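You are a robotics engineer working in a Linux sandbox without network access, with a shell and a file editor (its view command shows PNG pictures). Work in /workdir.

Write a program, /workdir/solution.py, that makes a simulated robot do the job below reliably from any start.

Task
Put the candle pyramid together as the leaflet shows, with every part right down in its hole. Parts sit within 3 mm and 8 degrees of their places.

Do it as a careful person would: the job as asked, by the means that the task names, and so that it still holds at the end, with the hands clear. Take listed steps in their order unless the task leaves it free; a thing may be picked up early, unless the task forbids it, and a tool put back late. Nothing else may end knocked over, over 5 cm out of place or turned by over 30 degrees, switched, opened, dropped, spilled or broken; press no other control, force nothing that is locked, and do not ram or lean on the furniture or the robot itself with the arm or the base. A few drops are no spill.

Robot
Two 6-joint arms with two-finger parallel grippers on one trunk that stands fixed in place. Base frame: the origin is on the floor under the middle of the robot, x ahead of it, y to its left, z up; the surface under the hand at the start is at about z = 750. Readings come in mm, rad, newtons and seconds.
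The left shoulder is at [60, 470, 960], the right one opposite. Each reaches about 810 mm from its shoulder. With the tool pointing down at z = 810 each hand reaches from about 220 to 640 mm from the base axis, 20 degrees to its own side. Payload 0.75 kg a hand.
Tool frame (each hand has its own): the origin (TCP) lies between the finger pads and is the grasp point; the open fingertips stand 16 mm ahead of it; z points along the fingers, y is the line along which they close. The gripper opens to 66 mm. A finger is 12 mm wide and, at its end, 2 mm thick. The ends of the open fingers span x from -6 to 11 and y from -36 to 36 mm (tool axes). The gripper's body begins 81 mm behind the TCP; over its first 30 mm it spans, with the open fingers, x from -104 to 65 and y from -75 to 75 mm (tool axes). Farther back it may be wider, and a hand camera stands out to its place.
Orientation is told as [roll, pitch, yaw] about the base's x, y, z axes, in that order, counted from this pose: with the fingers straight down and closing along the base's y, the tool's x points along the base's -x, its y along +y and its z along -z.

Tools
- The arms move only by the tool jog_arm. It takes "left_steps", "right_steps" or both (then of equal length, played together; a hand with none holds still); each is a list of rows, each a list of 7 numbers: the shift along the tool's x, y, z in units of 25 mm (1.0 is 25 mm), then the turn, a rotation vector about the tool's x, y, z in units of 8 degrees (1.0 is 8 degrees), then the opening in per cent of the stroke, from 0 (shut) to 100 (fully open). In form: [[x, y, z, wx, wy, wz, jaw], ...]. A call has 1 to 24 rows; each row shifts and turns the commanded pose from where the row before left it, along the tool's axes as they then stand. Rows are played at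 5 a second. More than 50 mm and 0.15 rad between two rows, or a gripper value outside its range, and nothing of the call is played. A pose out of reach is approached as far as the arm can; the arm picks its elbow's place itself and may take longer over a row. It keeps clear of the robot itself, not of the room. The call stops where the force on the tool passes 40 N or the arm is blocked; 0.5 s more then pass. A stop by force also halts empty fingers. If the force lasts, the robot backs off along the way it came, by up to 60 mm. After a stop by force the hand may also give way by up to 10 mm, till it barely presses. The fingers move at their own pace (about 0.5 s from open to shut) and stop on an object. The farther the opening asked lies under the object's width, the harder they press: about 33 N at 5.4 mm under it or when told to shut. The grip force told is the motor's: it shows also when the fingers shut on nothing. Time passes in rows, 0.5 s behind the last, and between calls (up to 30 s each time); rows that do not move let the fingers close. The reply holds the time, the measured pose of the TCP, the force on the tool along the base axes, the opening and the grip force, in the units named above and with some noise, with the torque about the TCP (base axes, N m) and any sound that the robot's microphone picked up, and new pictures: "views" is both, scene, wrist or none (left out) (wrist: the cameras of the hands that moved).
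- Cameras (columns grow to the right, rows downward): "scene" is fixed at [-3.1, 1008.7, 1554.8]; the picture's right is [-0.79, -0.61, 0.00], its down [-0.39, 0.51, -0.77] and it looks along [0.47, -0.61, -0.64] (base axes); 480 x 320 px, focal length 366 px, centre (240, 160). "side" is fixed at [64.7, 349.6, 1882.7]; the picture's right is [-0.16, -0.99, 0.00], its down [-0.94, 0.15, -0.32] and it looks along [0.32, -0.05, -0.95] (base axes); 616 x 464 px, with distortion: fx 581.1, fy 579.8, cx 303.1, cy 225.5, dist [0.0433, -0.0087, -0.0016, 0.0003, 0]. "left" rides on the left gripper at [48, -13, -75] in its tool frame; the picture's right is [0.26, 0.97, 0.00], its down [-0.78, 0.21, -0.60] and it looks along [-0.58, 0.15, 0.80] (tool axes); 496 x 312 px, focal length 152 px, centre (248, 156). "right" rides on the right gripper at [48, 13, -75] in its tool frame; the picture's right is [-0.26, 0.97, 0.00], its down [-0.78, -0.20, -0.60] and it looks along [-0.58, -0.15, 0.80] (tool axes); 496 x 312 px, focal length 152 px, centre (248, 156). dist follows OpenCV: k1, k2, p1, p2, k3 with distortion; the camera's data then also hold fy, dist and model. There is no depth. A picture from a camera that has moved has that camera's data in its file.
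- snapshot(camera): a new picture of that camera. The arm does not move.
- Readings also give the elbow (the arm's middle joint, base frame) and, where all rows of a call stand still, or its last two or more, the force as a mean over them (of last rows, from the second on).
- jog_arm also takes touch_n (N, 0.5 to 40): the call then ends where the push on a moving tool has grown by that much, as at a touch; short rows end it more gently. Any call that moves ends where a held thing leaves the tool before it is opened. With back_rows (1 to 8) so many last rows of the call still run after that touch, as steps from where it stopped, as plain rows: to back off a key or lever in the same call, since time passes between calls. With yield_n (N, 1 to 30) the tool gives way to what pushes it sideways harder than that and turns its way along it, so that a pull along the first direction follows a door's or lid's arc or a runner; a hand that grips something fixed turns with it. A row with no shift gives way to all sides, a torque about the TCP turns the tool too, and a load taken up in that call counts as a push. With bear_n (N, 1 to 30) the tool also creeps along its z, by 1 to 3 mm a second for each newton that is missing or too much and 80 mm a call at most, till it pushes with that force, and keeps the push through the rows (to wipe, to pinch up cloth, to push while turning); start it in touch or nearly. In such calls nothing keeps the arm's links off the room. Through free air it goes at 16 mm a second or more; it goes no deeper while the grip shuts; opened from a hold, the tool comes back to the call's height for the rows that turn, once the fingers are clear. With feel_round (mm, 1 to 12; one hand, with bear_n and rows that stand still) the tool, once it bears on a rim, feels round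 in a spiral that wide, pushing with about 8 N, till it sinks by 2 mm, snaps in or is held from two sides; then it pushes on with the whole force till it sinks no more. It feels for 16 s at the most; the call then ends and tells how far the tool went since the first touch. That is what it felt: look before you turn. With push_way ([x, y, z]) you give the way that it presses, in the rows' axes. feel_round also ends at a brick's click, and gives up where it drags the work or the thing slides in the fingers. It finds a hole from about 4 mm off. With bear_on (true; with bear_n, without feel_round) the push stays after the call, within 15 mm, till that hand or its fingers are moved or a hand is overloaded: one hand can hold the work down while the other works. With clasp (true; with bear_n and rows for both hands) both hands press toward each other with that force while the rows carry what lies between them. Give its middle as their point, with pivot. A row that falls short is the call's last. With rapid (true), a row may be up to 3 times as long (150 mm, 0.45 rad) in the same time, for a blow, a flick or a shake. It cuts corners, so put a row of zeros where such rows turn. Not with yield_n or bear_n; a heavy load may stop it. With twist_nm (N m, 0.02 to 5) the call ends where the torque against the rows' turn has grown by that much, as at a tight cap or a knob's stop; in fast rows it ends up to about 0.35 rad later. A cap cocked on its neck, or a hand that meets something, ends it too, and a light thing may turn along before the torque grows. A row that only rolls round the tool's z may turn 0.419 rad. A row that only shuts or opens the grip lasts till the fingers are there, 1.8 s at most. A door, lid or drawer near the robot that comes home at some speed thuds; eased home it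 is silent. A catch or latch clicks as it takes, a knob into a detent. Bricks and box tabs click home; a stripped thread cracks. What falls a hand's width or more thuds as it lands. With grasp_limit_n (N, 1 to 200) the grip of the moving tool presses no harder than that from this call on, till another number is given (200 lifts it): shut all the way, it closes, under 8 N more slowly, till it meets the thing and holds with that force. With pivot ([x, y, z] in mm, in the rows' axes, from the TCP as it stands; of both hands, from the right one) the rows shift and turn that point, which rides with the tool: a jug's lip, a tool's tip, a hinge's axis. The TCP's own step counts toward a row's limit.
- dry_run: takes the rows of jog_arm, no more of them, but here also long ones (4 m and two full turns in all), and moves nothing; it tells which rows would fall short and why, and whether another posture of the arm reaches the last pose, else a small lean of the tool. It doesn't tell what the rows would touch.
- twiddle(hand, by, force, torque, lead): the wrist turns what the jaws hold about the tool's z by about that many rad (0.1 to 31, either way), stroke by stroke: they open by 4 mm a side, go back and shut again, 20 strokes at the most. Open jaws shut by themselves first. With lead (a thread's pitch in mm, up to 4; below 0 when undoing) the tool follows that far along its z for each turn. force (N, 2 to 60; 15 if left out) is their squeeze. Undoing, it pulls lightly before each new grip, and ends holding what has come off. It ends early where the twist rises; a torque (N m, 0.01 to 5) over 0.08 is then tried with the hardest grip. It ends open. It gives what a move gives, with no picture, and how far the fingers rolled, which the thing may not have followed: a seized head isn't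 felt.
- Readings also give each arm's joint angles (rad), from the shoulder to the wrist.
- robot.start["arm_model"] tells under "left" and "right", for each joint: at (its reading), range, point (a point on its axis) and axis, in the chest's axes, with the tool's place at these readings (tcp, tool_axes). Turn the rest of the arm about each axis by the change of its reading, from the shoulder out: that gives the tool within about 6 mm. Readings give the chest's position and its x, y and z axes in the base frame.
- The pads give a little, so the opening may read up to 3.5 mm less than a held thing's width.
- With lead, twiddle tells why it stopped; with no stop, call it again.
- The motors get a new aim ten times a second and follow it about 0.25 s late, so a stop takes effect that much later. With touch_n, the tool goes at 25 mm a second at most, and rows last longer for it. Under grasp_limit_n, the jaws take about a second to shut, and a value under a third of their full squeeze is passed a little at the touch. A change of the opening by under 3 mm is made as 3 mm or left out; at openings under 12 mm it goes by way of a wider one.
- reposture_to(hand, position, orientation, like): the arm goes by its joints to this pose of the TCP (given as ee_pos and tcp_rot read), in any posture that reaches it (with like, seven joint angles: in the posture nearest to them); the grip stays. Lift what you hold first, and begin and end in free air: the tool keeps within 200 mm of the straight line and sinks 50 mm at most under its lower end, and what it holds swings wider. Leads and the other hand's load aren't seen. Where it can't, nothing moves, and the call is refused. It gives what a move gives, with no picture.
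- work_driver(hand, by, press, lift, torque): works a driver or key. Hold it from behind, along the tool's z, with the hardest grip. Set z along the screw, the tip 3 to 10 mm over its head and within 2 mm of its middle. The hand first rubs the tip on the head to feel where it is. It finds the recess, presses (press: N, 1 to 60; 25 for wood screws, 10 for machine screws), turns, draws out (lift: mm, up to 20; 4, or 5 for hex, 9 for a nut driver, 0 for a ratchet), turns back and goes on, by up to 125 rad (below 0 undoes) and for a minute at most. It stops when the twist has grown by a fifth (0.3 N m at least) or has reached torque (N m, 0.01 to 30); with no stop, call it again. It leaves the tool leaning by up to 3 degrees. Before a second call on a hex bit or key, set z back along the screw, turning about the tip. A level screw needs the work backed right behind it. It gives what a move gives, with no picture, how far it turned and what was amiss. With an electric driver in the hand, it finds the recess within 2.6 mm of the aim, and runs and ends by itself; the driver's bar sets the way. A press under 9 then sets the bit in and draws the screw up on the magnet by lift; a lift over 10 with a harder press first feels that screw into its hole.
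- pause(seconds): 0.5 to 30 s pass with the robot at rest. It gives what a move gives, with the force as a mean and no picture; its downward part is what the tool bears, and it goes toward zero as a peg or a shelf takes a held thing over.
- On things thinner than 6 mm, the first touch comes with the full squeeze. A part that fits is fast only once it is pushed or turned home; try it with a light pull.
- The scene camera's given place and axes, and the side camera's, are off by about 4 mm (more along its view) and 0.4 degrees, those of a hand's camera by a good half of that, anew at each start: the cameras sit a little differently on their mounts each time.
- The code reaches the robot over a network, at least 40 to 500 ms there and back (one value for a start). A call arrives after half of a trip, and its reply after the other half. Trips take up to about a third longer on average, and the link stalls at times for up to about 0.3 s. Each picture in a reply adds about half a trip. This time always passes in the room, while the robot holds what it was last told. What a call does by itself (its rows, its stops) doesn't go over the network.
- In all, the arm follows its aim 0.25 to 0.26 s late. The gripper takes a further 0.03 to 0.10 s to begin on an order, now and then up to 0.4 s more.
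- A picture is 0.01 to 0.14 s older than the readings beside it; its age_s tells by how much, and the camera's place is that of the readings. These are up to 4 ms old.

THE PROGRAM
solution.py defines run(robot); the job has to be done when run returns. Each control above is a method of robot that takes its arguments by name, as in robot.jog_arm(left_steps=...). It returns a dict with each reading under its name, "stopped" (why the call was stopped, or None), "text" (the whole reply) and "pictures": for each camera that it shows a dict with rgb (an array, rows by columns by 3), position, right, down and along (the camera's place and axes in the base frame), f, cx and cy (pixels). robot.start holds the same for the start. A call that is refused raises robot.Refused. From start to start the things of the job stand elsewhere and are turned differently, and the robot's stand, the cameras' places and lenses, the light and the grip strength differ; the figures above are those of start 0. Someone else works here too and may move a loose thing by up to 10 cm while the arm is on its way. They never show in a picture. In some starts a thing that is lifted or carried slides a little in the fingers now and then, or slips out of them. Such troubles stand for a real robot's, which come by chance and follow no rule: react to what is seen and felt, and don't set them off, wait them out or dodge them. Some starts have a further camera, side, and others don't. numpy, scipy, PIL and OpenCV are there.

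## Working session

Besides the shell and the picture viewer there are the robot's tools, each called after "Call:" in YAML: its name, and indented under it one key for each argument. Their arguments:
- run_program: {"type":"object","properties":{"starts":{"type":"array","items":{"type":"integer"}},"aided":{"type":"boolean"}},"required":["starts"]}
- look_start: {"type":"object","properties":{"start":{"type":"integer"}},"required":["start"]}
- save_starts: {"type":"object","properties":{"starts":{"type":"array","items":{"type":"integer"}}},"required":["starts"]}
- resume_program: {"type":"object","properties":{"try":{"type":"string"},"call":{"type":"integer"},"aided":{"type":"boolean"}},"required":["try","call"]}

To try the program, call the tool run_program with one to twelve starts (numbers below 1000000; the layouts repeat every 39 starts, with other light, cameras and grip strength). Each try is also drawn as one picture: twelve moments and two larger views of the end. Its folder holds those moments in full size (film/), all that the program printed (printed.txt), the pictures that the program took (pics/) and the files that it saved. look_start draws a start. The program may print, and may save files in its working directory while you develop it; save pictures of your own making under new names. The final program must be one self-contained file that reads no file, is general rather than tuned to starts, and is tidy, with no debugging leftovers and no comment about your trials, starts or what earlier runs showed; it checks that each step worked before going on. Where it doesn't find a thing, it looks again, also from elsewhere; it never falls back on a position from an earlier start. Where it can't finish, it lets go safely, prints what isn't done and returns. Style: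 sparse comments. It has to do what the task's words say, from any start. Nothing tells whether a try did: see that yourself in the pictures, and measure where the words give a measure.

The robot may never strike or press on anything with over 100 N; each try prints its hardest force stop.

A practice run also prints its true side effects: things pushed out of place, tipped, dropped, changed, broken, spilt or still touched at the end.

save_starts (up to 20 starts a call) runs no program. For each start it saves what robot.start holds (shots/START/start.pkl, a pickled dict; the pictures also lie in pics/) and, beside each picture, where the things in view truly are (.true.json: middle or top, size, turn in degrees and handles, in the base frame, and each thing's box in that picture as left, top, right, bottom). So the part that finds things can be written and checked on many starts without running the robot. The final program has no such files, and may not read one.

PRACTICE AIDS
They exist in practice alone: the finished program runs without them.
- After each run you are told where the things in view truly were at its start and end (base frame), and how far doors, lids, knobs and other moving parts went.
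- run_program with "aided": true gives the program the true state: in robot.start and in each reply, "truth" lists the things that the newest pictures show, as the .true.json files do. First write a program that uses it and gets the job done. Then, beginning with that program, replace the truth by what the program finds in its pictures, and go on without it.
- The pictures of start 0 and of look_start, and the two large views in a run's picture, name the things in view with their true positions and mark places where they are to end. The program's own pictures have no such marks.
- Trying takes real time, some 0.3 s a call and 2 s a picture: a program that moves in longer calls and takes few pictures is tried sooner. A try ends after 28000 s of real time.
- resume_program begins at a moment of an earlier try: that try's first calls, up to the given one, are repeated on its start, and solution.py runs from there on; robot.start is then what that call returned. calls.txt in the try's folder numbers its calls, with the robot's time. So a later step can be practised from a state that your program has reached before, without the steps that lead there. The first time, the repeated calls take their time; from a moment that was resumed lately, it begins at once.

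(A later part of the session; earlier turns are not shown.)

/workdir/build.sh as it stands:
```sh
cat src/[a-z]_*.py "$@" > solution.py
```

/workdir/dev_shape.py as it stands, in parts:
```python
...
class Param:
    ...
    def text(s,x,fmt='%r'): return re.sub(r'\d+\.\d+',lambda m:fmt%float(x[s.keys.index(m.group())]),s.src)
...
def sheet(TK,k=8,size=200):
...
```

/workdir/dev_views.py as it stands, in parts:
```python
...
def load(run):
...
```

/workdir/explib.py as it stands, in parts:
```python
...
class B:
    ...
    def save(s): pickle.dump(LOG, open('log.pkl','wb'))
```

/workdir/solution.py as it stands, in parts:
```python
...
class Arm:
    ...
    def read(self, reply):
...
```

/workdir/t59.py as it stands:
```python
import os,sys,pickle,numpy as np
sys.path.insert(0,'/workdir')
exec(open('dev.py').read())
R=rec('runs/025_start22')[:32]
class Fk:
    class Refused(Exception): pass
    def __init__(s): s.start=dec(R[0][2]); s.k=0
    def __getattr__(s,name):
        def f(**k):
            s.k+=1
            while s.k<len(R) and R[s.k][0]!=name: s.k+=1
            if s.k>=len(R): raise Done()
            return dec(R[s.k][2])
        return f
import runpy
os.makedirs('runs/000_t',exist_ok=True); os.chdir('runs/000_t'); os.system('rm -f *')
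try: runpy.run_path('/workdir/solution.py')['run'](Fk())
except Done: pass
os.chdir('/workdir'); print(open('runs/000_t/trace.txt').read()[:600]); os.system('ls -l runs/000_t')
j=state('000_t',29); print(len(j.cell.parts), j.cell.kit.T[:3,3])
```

```bash
cd /workdir && cat runs/044_start300/pics/1000_*.json 2>/dev/null | head -c 600; ls runs/044_start300/pics | wc -l; cat > sheet.py <<'E'
import sys,glob,os,json
from PIL import Image, ImageDraw
run,a,b,step=sys.argv[1],int(sys.argv[2]),int(sys.argv[3]),int(sys.argv[4])
fs=sorted(glob.glob('runs/%s/pics/*_left.png'%run)+glob.glob('runs/%s/pics/*_right.png'%run),key=lambda f:int(os.path.basename(f).split('_')[0]))
fs=[f for f in fs if a<=int(os.path.basename(f).split('_')[0])<=b][::step]
W=int(sys.argv[5]) if len(sys.argv)>5 else 8; w=1560//W; h=w*3//4
M=Image.new('RGB',(w*W,h*((len(fs)+W-1)//W)))
for i,f in enumerate(fs):
    im=Image.open(f).convert('RGB').crop((128,30,368,210)).resize((w,h),Image.LANCZOS); ImageDraw.Draw(im).text((2,2),os.path.basename(f)[:-4],fill=(255,0,255)); M.paste(im,(w*(i%W),h*(i//W)))
M.save('v/sheet.png'); print(len(fs),M.size)
E
python - <<'E'
import glob,os,json
fs=sorted(glob.glob('/workdir/runs/044_start300/pics/*_left.json')+glob.glob('/workdir/runs/044_start300/pics/*_right.json'),key=lambda f:int(os.path.basename(f).split('_')[0]))
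out=[]
for f in fs:
    d=json.load(open(f)); p=d['position']
    if p[2]<880 and p[0]<340 and int(os.path.basename(f).split('_')[0])>700: out.append('%s(%d,%d,%d)'%(os.path.basename(f)[:-9],*p))
print(' '.join(out))
E
```

```text
734
896_(318,515,871) 902_(316,513,857) 905_(316,513,867) 976_(315,-17,867) 987_(316,-20,855) 990_(316,-19,879) 1099_r(330,-143,878) 1103_r(330,-143,870) 1118_(316,-16,868) 1123_(316,-20,854) 1494_(315,-33,878) 1504_(315,-32,861) 1514_(315,-34,868) 1555_(333,394,876)
```

```bash
cd /workdir && python sheet.py 044_start300 1125 1490 2 10
```

```text
40 (1560, 468)
```

View /workdir/v/sheet.png

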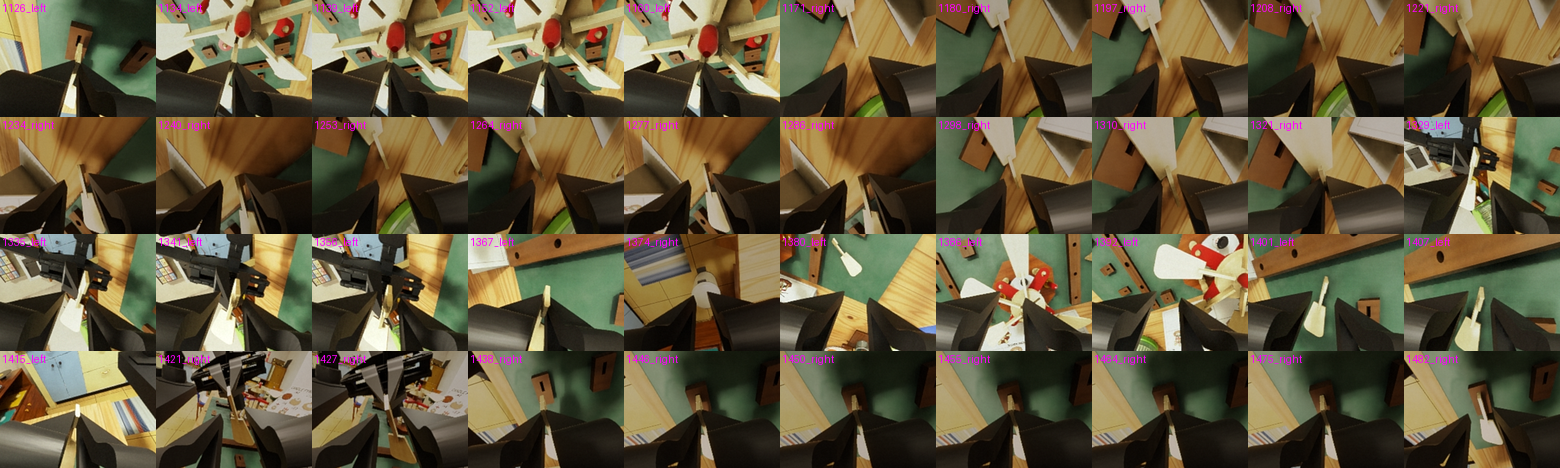

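```bash
cd /workdir && python sheet.py 044_start300 1168 1326 1 6; python - <<'E'
from PIL import Image
import glob
fs=sorted(glob.glob('/workdir/runs/044_start300/film/*'))
M=Image.new('RGB',(1500,500))
for i,k in enumerate((0,7,8)):
    M.paste(Image.open(fs[k]).convert('RGB').crop((230,60,470,300)).resize((500,500),Image.LANCZOS),(500*i,0))
M.save('/workdir/v/f300.png')
E
```

```text
28 (1560, 975)
```

View /workdir/v/sheet.png

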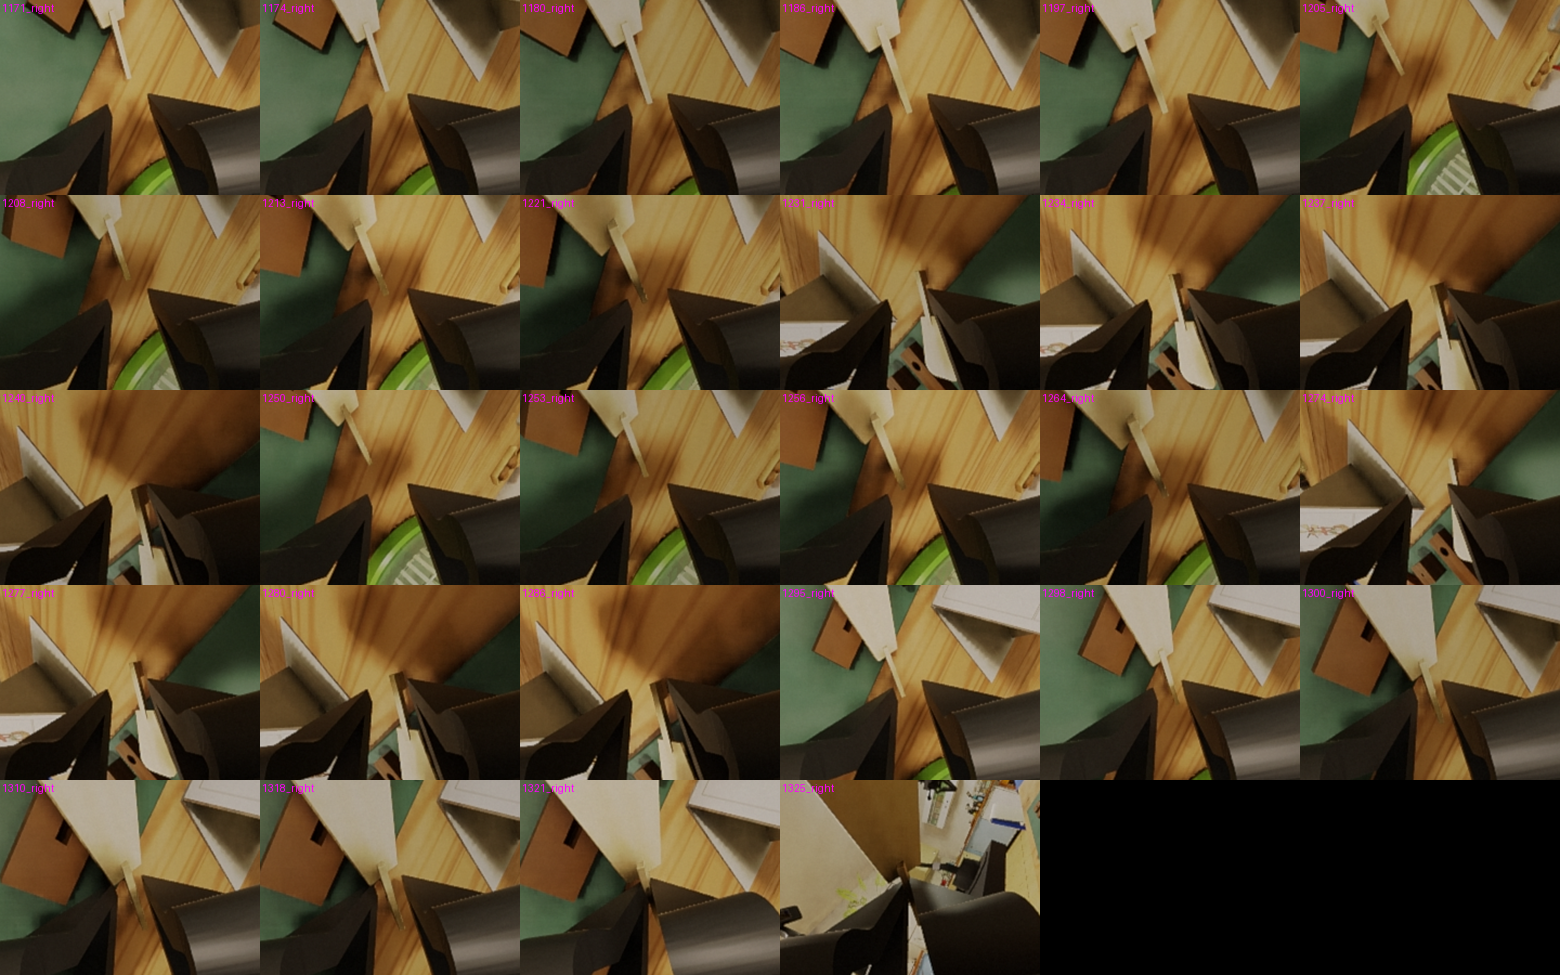

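View /workdir/v/f300.png

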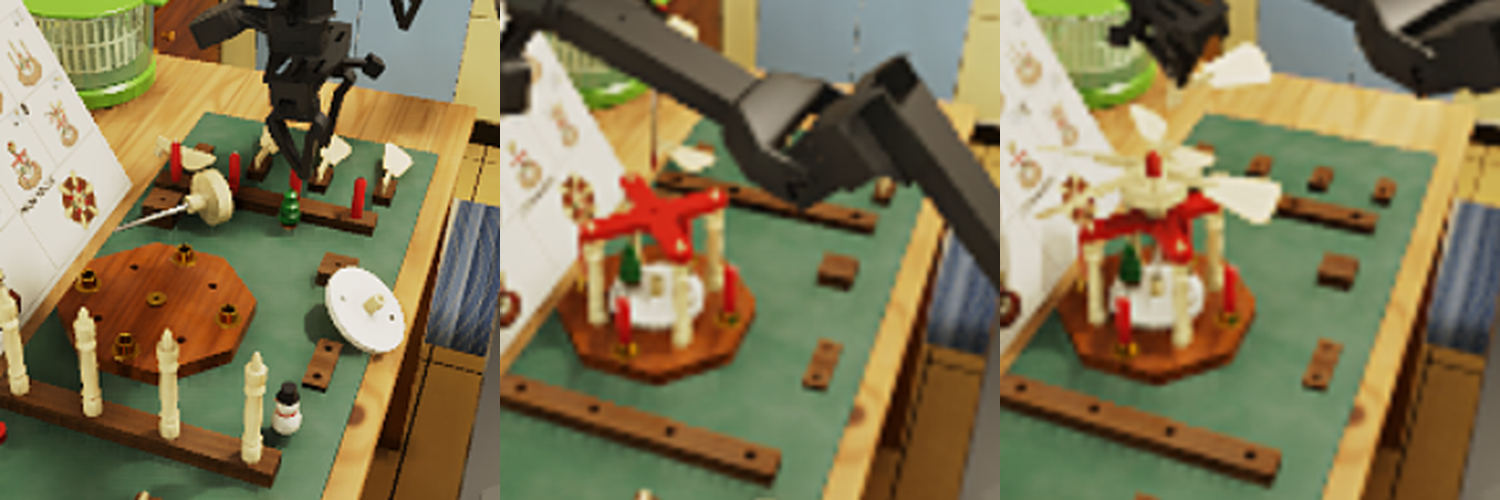

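```bash
cd /workdir && ls -d runs/*_start{27,66,105,144,183} 2>/dev/null; for r in $(ls -d runs/*_start{27,66,105,144,183} 2>/dev/null); do echo $r; grep -n "take vane r\|TROUBLE\|hand over" $r/trace.txt | cut -c1-170; done; sed -n '/^def track(/,/^def seize/p' src/i_hands.py; sed -n '/^def lowest\|^def on_mat\|^def resting/,$p' src/g_find.py | head -40
```

```text
runs/035_start144
runs/035_start144
222:1190 == take vane r [-16,-316,17] tilt 4 g [4,12] 10 tool 14 c 0.5 t 1553 wall 2099 134 base [-1.1,-0.3]
244:1338 == take vane r [135,-335,3] tilt 26 g [4,12] 18 tool 39 c 1.7 t 1757 wall 2329 153 base [-1.4,0.2]
def track(cell, views, part, *drifts):
    """Fits a part to fresh views, allowing it ever larger moves. Tells how well they bear it out, None if hidden."""
    riders = {rider.node: (at_rest(rider, rider.seat), spread(0.4, 2)) for rider in cell.riders(part) if rider.seat}
    targets, best = [part.node, *riders], None
    start = [node.T for node in targets]
    if support(views, targets)[1] < 12:
        return None
    for k, drift in enumerate(drifts):
        for node, T in zip(targets, start):
            node.T = T
        if k:
            align(views, targets, part.node, part.cov + drift)
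        cov = fit(views, targets, {part.node: (start[0], part.cov + drift), **riders}, ROUGH[2:] + FINE)[part.node]
        score, count = support(views, targets)
        if best is None or score > best[0] + 0.05 + 3 / (count + 1):
            best = score, [node.T for node in targets], cov
        if score > 0.8:
            break
    score, poses, part.cov = best if best[0] > 0.4 else (best[0], start, part.cov)
    for node, T in zip(targets, poses):
        node.T = T
    return score


def fit_to_holder(cell, view, part, holder, score):
    """Takes a part to stand right in its holder, unless the picture speaks against that."""
    free, mouth = (part.node.T, part.cov), Z * (part.kind.holders[0][1] + part.kind.points[:, 2].min())
    part.node.T = shifted(part.node.T, apply(holder, mouth) - apply(part.node.T, mouth))
    pivot = part.node.T[:3, :3] @ mouth
    part.cov = about(spread((0.5, 0.5, 0.8), 3), pivot)
    if (track(cell, [view], part, spread(0.1, 0.1), about(spread(0.3, 5), pivot)) or 0) < score - 0.09:
        part.node.T, part.cov = free


def track_loose(cell, view, part):
    """A picture tells least along the line of sight; there, what the part rests on tells more."""
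    key, holder = part.node.T[:3, :3] @ part.kind.key, in_holder(part)
    score = (track_seated(cell, [view], part) if part.seat else
             track(cell, [view], part, about(spread(0.3, 1), key), about(spread((6, 6, 1.5), 10), key)))
    if score is not None and score < 0.45:
        raise Lost(part)
    if score is None or part.node.parent is not cell.kit:
        return
    holder = in_holder(part) if holder is None else holder
    if holder is not None:
        fit_to_holder(cell, view, part, holder, score)
    elif abs(lowest(part)) < 3:
        ray = unit(apply(part.world(), part.kind.key) - view.eye()) @ cell.kit.T[:3, :3]
        part.node.T = shifted(part.node.T, ray * 0.8 * lowest(part) / max(-ray[2], 0.5))


def wick(view, T):
    """Whether a bright line shows where a candle at this pose has its wick, from -1 to 1; 0 if that can't be told."""
    sight = apply(T, 73 * Z) - view.eye()
    along, across = np.mgrid[72:74.1:0.5, -4:4.1:0.5]
    aside = unit(cross(T[:3, 2], sight))
    uv = view.project(T[:3, 3] + along[..., None] * T[:3, 2] + across[..., None] * aside)[0]
    if not view.inside(uv).all() or norm(sight) > 230 or view.cast(uv[2, 2::6])[0].min() < norm(sight) - 2:
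        return 0.0
    shade = np.log(cv2.remap(view.rgb, np.float32(uv), None, cv2.INTER_LINEAR).min(2) + 20.0).mean(0)
    line = (shade[5:-5] - np.maximum(shade[:-10], shade[10:])).max()
    on_dark = max(shade[:4].max(), shade[-4:].max()) < 4.9
    return float(np.clip(line / 0.18 - 1, -1, 1) if on_dark else line > 0.4)


def turned_round(view, part):
    """Posts and candles are much alike at both ends. Adds up what the views tell, and turns the pose if need be."""
    if part.kind not in (POST, CANDLE) or part.arm or in_holder(part) is not None:
        return False
    middle, start, found = 69.5 if part.kind is POST else 34.6, part.node.T, []
    for T in (start, start @ spin(math.pi, X, Z * middle)):
        part.node.T = T
        fit([view], [part.node], {part.node: (T, about(spread(0.7, 1), T[:3, 2] * middle))}, ROUGH[2:] + FINE)
        e = Edges(view, [part.node], 1.0)
        ends = np.abs(apply(inv(part.world()), e.W)[:, 2] - middle) > 0.8 * middle
        edges = (e.borne()[ends] - 0.5).sum()
        found.append(edges if part.kind is POST else 0.2 * edges + 5 * wick(view, part.world()))
    part.right_way_round += found[0] - found[1]
    if part.right_way_round < 0:
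        part.right_way_round = 2.5 - part.right_way_round
        return True
    part.node.T = start
    return False


def find_tip(view, part):
    """A candle that slides along its axis changes only its end in the picture; this looks along the axis for that."""
    e, along = Edges(view, [part.node], 1.0), np.arange(-10, 6.1, 0.25)
    end = apply(inv(part.node.world()), e.W)[:, 2] < 4.3
    if end.sum() < 6 or (e.outer[end] == BRASS).mean() > 0.3:
        return
    uv = view.project(e.W[end] + along[:, None, None] * part.node.world()[:3, 2])[0]
    shade = np.log(cv2.GaussianBlur(view.rgb.astype(np.float32), (0, 0), 0.7) + 20)
    a, b = (cv2.remap(shade, np.float32(uv + side * e.normal[end]), None, cv2.INTER_LINEAR) for side in (-1, 1))
    step = np.median(np.linalg.norm(a - b, axis=2), axis=1)
    here = step[np.abs(along) < 0.8].max()
    step *= view.lookup(RED, uv - 2 * e.normal[end]).mean(1) > 0.2
    peaks = along[1:-1][(step[1:-1] > step[:-2]) & (step[1:-1] >= step[2:]) & (step[1:-1] > max(0.4, 2.2 * here))]
    if here < 0.28 and len(peaks):
        part.node.T = part.node.T @ pose(Z * min(peaks, key=abs))


def track_held(cell, view, part):
    """A held part keeps to the pads' plane; it may swing about their middle, or slide down between them."""
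    if part.kind is CANDLE and clearance(cell, part, part.node.world()) > 5:
        find_tip(view, part)
    pad, down = PAD - part.node.T[:3, 3], np.r_[part.arm.hand()[2, :3] * (1, 0, 1), 0, 0, 0]
    slip = np.outer(down, down)
    score = track(cell, [view], part, about(spread((0.12, 0.08, 0.12), 0.4) + 0.05 * slip, pad),
                  about(spread((0.5, 0.2, 0.5), (3, 8, 3)) + 12 * slip, pad))
    if score is not None and score < 0.4:
        score = track(cell, [view], part, about(spread(1, 1), pad),
                      about(spread((4, 0.3, 4), (6, 30, 6)) + 40 * slip, pad))
    if score is not None and score < 0.35:
        raise Lost(part)
    return score


def find_swing(cell, part):
    """Between the fingers a vane is hard to see. This holds it against the mat and tries the ways it may have swung."""
    arm, found = part.arm, []
    way = np.sign(cross(apply(part.node.T, part.kind.key) - PAD, -arm.hand()[2, :3])[1])
    swings = [spin(way * a, Y, PAD) @ part.node.T for a in np.radians(range(-18, 73, 6))]
    P = np.vstack([apply(T, part.kind.points[::5]) for T in swings[1::2]])
    sweep, behind = Sweep(cell, arm, arm.width, P), [(b.shape, b.world()) for b in cell.stage() if b.rides_on(cell.kit)]
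    places = itertools.product((-210, -150), range(-300, 301, 100))
    for (x, y), heading, tilt in itertools.product(places, range(-90, 91, 30), (-30, -15, 0)):
        hand = pose(apply(cell.kit.T, (x, y, 160)), tool(heading * DEG, tilt * DEG))
        q, eye = arm.solve(hand), apply(hand, arm.mount[:3, 3])
        if q is not None and sweep.room(q, enough=25.0) > 24:
            on_mat = (cast(behind, eye, unit(apply(hand, P[::8]) - eye))[1] == MAT).mean()
            found.append((awkwardness(arm, q) - 6 * on_mat + np.abs(q - arm.q).max() / 2, len(found), q))
    if not found:
        return
    for _ in range(2):
        if sweep.room(arm.q) < 5:
            cell.follow(arm, np.linspace(arm.q, arm.q - SHOULDER * 4 * DEG, 6))
    travel(cell, arm, min(found)[2], sweep=sweep)
    view, found = cell.look(arm), []
    for T in swings:
        part.node.T, doubt = T, about(spread((2, 0.2, 2), (1.5, 4, 1.5)), PAD - T[:3, 3])
        cov = fit([view], [part.node], {part.node: (T, doubt)}, ROUGH[2:] + FINE)[part.node]
        score, count = support([view], [part.node])
        uv = view.project(apply(part.world(), part.kind.points))[0]
        bare = view.lookup(MAT, uv[view.cast(uv)[2] == view.bodies.index(part.node)]).sum()
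        found.append(((score - 0.5) * count - bare - norm(gap(T, swings[3])[3:]), len(found), part.node.T, cov))
    part.node.T, part.cov = max(found)[2:]
    track_held(cell, view, part)


def rest_on_rim(view, part, excess):
    """Corrects how a held part hangs, given that it rests on a rim and is lower by `excess` than it seems."""
    R, pad, pushed = part.node.parent.T[:3, :3], PAD - part.node.T[:3, 3], max(-excess, 0)
    ray, up, swung = unit(part.node.world()[:3, 3] - view.eye()) @ R, R[2], cross(pad, Y)
    ways = np.array([np.r_[ray, 0, 0, 0], np.r_[up * (1, 0, 1), 0, 0, 0] * 0.4 * pushed,
                     np.r_[swung, Y] * 3 * DEG * pushed * min(abs(swung @ up) / 23, 1) ** 2])
    rates = ways[:, :3] @ up
    part.node.T = nudge(part.node.T, -min(excess, 1.6) * rates @ ways / (rates @ rates + 0.25))


def orient(cell, views, part):
    """Finds how the disc or the hub is turned, from its holes and from what it carries; small turns are likelier."""
    node, start, found = part.node, part.node.T, []
    targets = [node] + [rider.node for rider in cell.riders(part) if rider.seat]

    def evidence(T):
        node.T = T
        score, count = support(views, targets)
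        return (score - 0.33) * count

    half = 180 if len(targets) > 1 else 90 if part.kind is DISC else 30
    turns = np.radians(np.arange(-half, half, 3))
    scan = np.array([evidence(start @ spin(turn)) for turn in turns])
    peaks = np.nonzero((scan >= np.roll(scan, 1)) & (scan > np.roll(scan, -1)))[0]
    for turn in (0.0, *turns[peaks[np.argsort(-scan[peaks])][:half // 30 + 1]]):
        node.T = start @ spin(turn)
        cov = fit(views, targets, {node: (node.T, spread(0.3, (0.5, 0.5, 3)))}, ROUGH[2:] + FINE[:3])[node]
        found.append((evidence(node.T) - min(abs(turn), 1) * (10 if len(targets) > 1 else 1), len(found), node.T, cov))
    node.T, part.cov = max(found)[2:]
    return support(views, targets)[0]


def track_seated(cell, views, part):
    """The disc and the hub turn freely, and the frame may lean."""
    score = track(cell, views, part, spread((0.2, 0.2, 0.05), (0.3, 0.3, 3)), spread((0.4, 0.4, 0.1), (0.8, 0.8, 15)),
                  spread((4, 4, 0.2), (2.5, 2.5, 6)))
    if score is not None and part.kind in (DISC, HUB):
        holes, count = support(views, [part.node], HOLE)
        if score < 0.55 or holes < 0.6 and count > 10:
            return orient(cell, views, part)
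    return score


def track_carrier(cell, views, seat):
    for part in cell.parts:
        if part.node is seat.on:
            score = track_seated(cell, views, part)
            if score is not None and score < 0.4:
                raise Lost(part)


def seize(cell, part, stance):
def lowest(part):
    """The least height over the mat of a part that lies on the kit."""
    x, _, z = apply(part.node.T, part.kind.points).T
    return z[(x > MAT_X[0]) & (x < MAT_X[1])].min(initial=9.0)


def nearest_views(views, part, most):
    """The views that show a part best."""
    rated = []
    for view in views:
        count = len(Edges(view, [part.node]).uv)
        if count > 8:
            rated.append((count * (1 if view.hand else 0.3), len(rated), view))
    return [view for _, _, view in sorted(rated, reverse=True)[:most]]


def about(cov, point):
    """The covariance of a pose whose errors are shifts and turns about a point at this offset from its origin."""
    A = np.eye(6)
    A[:3, 3:] = cross(point, np.eye(3)).T
    return A @ cov @ A.T
```

```bash
cd /workdir && cat src/g_find.py; cat dev.py | head -70
```

```text
# ---------------------------------------------------------------- finding parts

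class Evidence:
    """For each material, how much better it would explain a view's pixels than the known things do."""

    LOG = np.round(50 * np.log(np.arange(256) / 255 + 0.15)).astype(np.int8)

    def __init__(self, view):
        self.view = view
        self.v, self.u = np.mgrid[0:view.rgb.shape[0]:2, 0:view.rgb.shape[1]:2]
        self.depth, self.colour = np.full(self.u.shape, 1e4, np.float32), np.full(self.u.shape, OTHER, np.uint8)
        self.add(view.bodies)

    def add(self, bodies):
        view, around = self.view, np.ones((3, 3), np.uint8)
        rays = view.rays(np.c_[self.u.ravel(), self.v.ravel()] + 0.5)
        hits = cast([(b.shape, b.world()) for b in bodies], view.eye(), rays)
        depth, colour, _ = (a.reshape(self.u.shape) for a in hits)
        nearer = depth < self.depth
        self.depth[nearer], self.colour[nearer] = depth[nearer], colour[nearer]
        self.free = cv2.erode(self.depth, around)
        colour, match = self.colour.repeat(2, 0).repeat(2, 1)[:len(view.rgb), :view.rgb.shape[1]], self.LOG[view.match]
        known = np.full(colour.shape, -100, np.int8)
        for c in np.unique(colour):
            near = cv2.dilate((colour == c).astype(np.uint8), around) > 0
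            known[near] = np.maximum(known[near], match[c][near] if c != OTHER else -35)
        self.gain = np.clip(match - known, -50, 50)

    def at(self, P, colours):
        """Gain at these points, the weight of the view there and the way to the camera."""
        uv, depth = self.view.project(P)
        u, v = (np.clip(uv[..., k] + 0.5, 0, self.view.size[k] - 1).astype(int) for k in (0, 1))
        sight = self.view.eye() - P
        far = np.sqrt(dot(sight, sight))
        seen = self.view.inside(uv, 0) & (depth > 20) & (far < self.free[v // 2, u // 2] + 6 + 0.03 * far)
        weight = seen * np.minimum(2 * self.view.f[0] / np.maximum(depth, 20), 1.8)
        return self.gain[colours, v, u] / 50, weight, sight / far[..., None]


LOW, PITCH = np.array([-300, -480, -10]), np.array([4, 4, 6])
VOXELS = (LOW + np.moveaxis(np.mgrid[:125, :235, :20], 0, -1) * PITCH).astype(np.float32)


class Finder:
    """Searches some views for parts that aren't known yet."""

    def __init__(self, cell, views):
        self.cell, self.views = cell, cell.dress(views)
        self.evidence = [Evidence(view) for view in views]

    def score(self, kind, poses):
        """How well poses on the kit explain the views, from about -1 to 1; nothing sinks into the mat."""
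        P = kind.skin @ poses[:, :3, :3].transpose(0, 2, 1) + poses[:, None, :3, 3]
        sunk = (np.maximum(-2 - P[..., 2], 0) * (P[..., 0] > MAT_X[0]) * (P[..., 0] < MAT_X[1])).max(1)
        P, N = apply(self.cell.kit.T, P), kind.normals @ (self.cell.kit.T @ poses)[:, :3, :3].transpose(0, 2, 1)
        total = weight = 0
        for e in self.evidence:
            if e.at(P[::7, ::9], MAT)[1].any():
                gain, seen, sight = e.at(P, kind.colours)
                w = seen * np.maximum(dot(N, sight), 0)
                total, weight = total + (w * gain).sum(1), weight + w.sum(1)
        return total / (weight + 0.08 * len(kind.skin)) - 0.03 * sunk

    def climb(self, kind, T, shift, turn):
        for scale in (1, 0.8, 0.6, 0.4, 0.25):
            d = RNG.normal(size=(120, 6)) * RNG.uniform(0.2, 1.2, (120, 1)) * scale
            d[0] = 0
            key = T @ pose(kind.key)
            poses = np.array([nudge(key, x) for x in d * np.r_[shift, np.radians(turn)]]) @ pose(-kind.key)
            score = self.score(kind, poses)
            T = poses[score.argmax()]
        return score.max(), T

    def volume(self, colour):
        """The views' mean gain for a material at each voxel over the kit."""
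        P = apply(self.cell.kit.T, VOXELS).astype(np.float32)
        total, weight = np.zeros((2, *P.shape[:3]), np.float32)
        for k in range(P.shape[2]):
            for e in self.evidence:
                gain, seen, _ = e.at(P[:, :, k], colour)
                total[:, :, k] += gain * seen
                weight[:, :, k] += seen
        return np.pad(np.moveaxis(total / (weight + 0.7), 2, 0), ((0, 0), (40, 40), (40, 40)), constant_values=-0.3)

    def guesses(self, kind, most=8):
        """The best poses among all that the part may rest in."""
        volume, points = self.volume(kind.colour), kind.skin[kind.colours == kind.colour][:40] - kind.key
        nx, ny = VOXELS.shape[:2]
        best, which, poses = np.full((nx, ny), -np.inf), np.zeros((nx, ny), int), []
        for R, level in itertools.product(kind.rests, (-7, 0, BOARD_TOP)):
            height = level - ((kind.points - kind.key) @ R[2]).min()
            for turn in range(0, 360 // (kind.folds or (1 if R[2, 2] < 0.99 else 360)), 12):
                Q = rot(Z * turn * DEG) @ R
                cells = np.rint((points @ Q.T + (height - LOW[2]) * Z) / PITCH).astype(int) + (40, 40, 0)
                heat = sum(volume[k, i:i + nx, j:j + ny] for i, j, k in cells if 0 <= k < len(volume)) / len(cells)
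                which[heat > best], best = len(poses), np.maximum(best, heat)
                poses.append(pose(height * Z - Q @ kind.key, Q))
        peaks = np.argwhere((best == cv2.dilate(best, np.ones((9, 9)))) & (best > 0))
        peaks = sorted(map(tuple, peaks), key=lambda p: -best[p])[:most]
        return [shifted(poses[which[p]], VOXELS[p][0] * (1, 1, 0)) for p in peaks]

    def confirm(self, kind, T, cov, in_seat=False):
        """Fits a guess to the edges; gives the part and how well the views bear it out."""
        part = Part(kind, self.cell.kit.T @ T, cov, self.cell.kit)
        for view in self.views:
            view.bodies.append(part.node)
        views = nearest_views(self.views, part, 4)
        prior = about(cov, T[:3, :3] @ kind.key)
        part.cov = fit(views, [part.node], {part.node: (T, prior)}, ROUGH[2:] + FINE[:3])[part.node]
        edges, count = support(views, [part.node])
        for view in self.views:
            view.bodies.remove(part.node)
        colour = self.score(kind, part.node.T[None])[0]
        clash = any(p.kind.shape.distance(apply(inv(p.world()) @ part.world(), kind.points)).min() < -4
                    for p in self.cell.parts if not (in_seat and p.seat))
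        clash |= lowest(part) < -6 or apply(inv(self.cell.room.T) @ part.world(), kind.key)[0] > LEAFLET_AT - 3
        return part, 0 if clash or count < 15 or colour < 0.0 else edges + 0.5 * colour

    def accept(self, part):
        self.cell.parts.append(part)
        self.cell.dress(self.views)
        for e in self.evidence:
            e.add([part.node])

    def missing(self, kind):
        return kind.count - sum(part.kind is kind for part in self.cell.parts)

    def search(self):
        for kind in KINDS:
            places = [(T, False) for T, _ in kind.holders if kind not in (FIR, SNOWMAN)]
            places += [(inv(self.cell.kit.T) @ seat.world(), True)
                       for seat in vacant(self.cell, None, seats_of(self.cell, kind))]
            for T, in_seat in places:
                if self.missing(kind) and self.score(kind, T[None])[0] > -0.1:
                    part, quality = self.confirm(kind, T, spread(1.5, 1.5), in_seat)
                    if quality > 0.75:
                        self.accept(part)
        for least in (0.95, 0.68):
            for kind in KINDS:
                guesses = self.guesses(kind) + [T for T, _ in kind.holders] if self.missing(kind) else []
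                while self.missing(kind):
                    climbed = sorted((self.climb(kind, T, (4, 4, 4), (7, 7, 7)) for T in guesses
                                      if self.score(kind, T[None])[0] > 0), key=lambda c: -c[0])
                    tried = [self.confirm(kind, U, spread(4, 7)) for score, T in climbed[:4] if score > 0.1
                             for U in kind.look_alikes(T)]
                    part, quality = max(tried, key=lambda t: t[1], default=(None, 0))
                    if quality < least:
                        break
                    self.accept(part)


def lowest(part):
    """The least height over the mat of a part that lies on the kit."""
    x, _, z = apply(part.node.T, part.kind.points).T
    return z[(x > MAT_X[0]) & (x < MAT_X[1])].min(initial=9.0)


def nearest_views(views, part, most):
    """The views that show a part best."""
    rated = []
    for view in views:
        count = len(Edges(view, [part.node]).uv)
        if count > 8:
            rated.append((count * (1 if view.hand else 0.3), len(rated), view))
    return [view for _, _, view in sorted(rated, reverse=True)[:most]]


def about(cov, point):
    """The covariance of a pose whose errors are shifts and turns about a point at this offset from its origin."""
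    A = np.eye(6)
    A[:3, 3:] = cross(point, np.eye(3)).T
    return A @ cov @ A.T
import glob, pickle, sys, time, os
exec(compile(''.join(open(f).read() for f in sorted(glob.glob('/workdir/src/?_*.py'))),'all.py','exec'))
import offl
from mont import montage
np.set_printoptions(suppress=True,linewidth=200,precision=2)
def rec(run):
    f=open(f'{run}/rec.pkl','rb'); out=[]
    try:
        while 1: out.append(pickle.load(f))
    except EOFError: return out
def dec(o):
    if isinstance(o,dict) and o.get('pictures'): o=dict(o,pictures={c:dict(p,rgb=cv2.imdecode(p['rgb'],1)) if p['rgb'].ndim<3 else p for c,p in o['pictures'].items()})
    return o
def draw(view,targets=None,sc=2,crop=None,dots=True):
    im=cv2.resize((255*(view.rgb/255.)**0.8).astype(np.uint8),None,fx=sc,fy=sc,interpolation=cv2.INTER_CUBIC)
    e=Edges(view,[b for b in view.bodies if b.shape not in (ROOM,LINK,PALM)] if targets is None else targets)
    if len(e.uv) and dots:
        r,q=e.search(2)
        for uv,a,b in zip(e.uv,r,q):
            u,v=np.round((uv+0.5)*sc-0.5).astype(int); im[v-(sc>1.5):v+1,u-(sc>1.5):u+1]=(0,255,255) if abs(a)<.9 and b>.25 else (255,0,255)
    if crop: im=im[int(crop[1]*sc):int(crop[3]*sc),int(crop[0]*sc):int(crop[2]*sc)].copy()
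    return im
class Done(BaseException): pass
class Replay:
    class Refused(Exception): pass
    def __init__(s,run,stop=None): s.R=rec(run); s.start=dec(s.R[0][2]); s.n=0; s.stop=min(stop or 10**6,len(s.R)-1); s.bad=0
    def __getattr__(s,name):
        def f(**k):
            if s.n>=s.stop: raise Done()
            s.n+=1; n,kk,o=s.R[s.n]
            if n!=name or set(k)!=set(kk) or any(np.shape(k[a])!=np.shape(kk[a]) for a in k):
                if not s.bad: print('DIVERGED at',s.n,name,n)
                s.bad+=1
                if n!=name: raise Done()
            if isinstance(o,str): raise s.Refused(o)
            return dec(o)
        return f
def replay(run,stop=None,patch=None,quiet=True,src=None):
    import io,contextlib
    G={'__name__':'sol'}; exec(compile(open(src or run+'/solution.py').read(),'sol.py','exec'),G); r=Replay(run,stop); G['ROBOT']=r
    if patch: patch(G)
    cwd=os.getcwd(); os.chdir('/tmp')
    try:
        with contextlib.redirect_stdout(io.StringIO() if quiet else sys.stdout): G['run'](r)
    except Done as e:
        tb=e.__traceback__; G['FRAMES']=[]
        while tb: G['FRAMES'].append(tb.tb_frame); tb=tb.tb_next
    except Exception as e: print('ended by',repr(e))
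    finally: os.chdir(cwd)
    if r.bad: print('diverged',r.bad)
    return G

def _shapes(): return [KIT, BASE, ROOM, STAND, LINK, PALM, FINGERS[1], FINGERS[-1], UNSEEN] + [k.shape for k in KINDS]
class _U(pickle.Unpickler):
    def persistent_load(s,p):
        return {'class':lambda:globals()[p[1]],'kind':lambda:next(k for k in KINDS if k.name==p[1]),'shape':lambda:_shapes()[p[1]],'none':lambda:None}[p[0]]()
def state(run,call,step=False):
    """The job as it stood at the last dump at or before this call."""
    import io
    f=open('runs/%s/states.pkl'%run,'rb'); last=None
    while 1:
        try: n,st,b=pickle.load(f)
        except EOFError: break
        if n>call: break
        if st or not step: last=b
    return _U(io.BytesIO(last)).load()
def pictures(run,calls):
    f=open('runs/%s/rec.pkl'%run,'rb'); out={}
    for n in range(max(calls)+1):
        o=pickle.load(f)[2]
```

```bash
cd /workdir && cp solution.py /workdir/final_044.py.txt && sh build.sh dev_trace.py dev_log.py && python -c "exec(open('solution.py').read())" && python t59.py 2>&1 | tail -3; cat dev_trace.py | grep -n "MOST_MISHAPS"
```

```text
29 == take snow disc l [-170,-136,0] tilt 1 g [0,40] 0 tool 1 c 0.3 t 49 wall 16 20 base [0.1,0.1]

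19 [524.53 288.36 762.  ]
5:MOST_MISHAPS = 6
```

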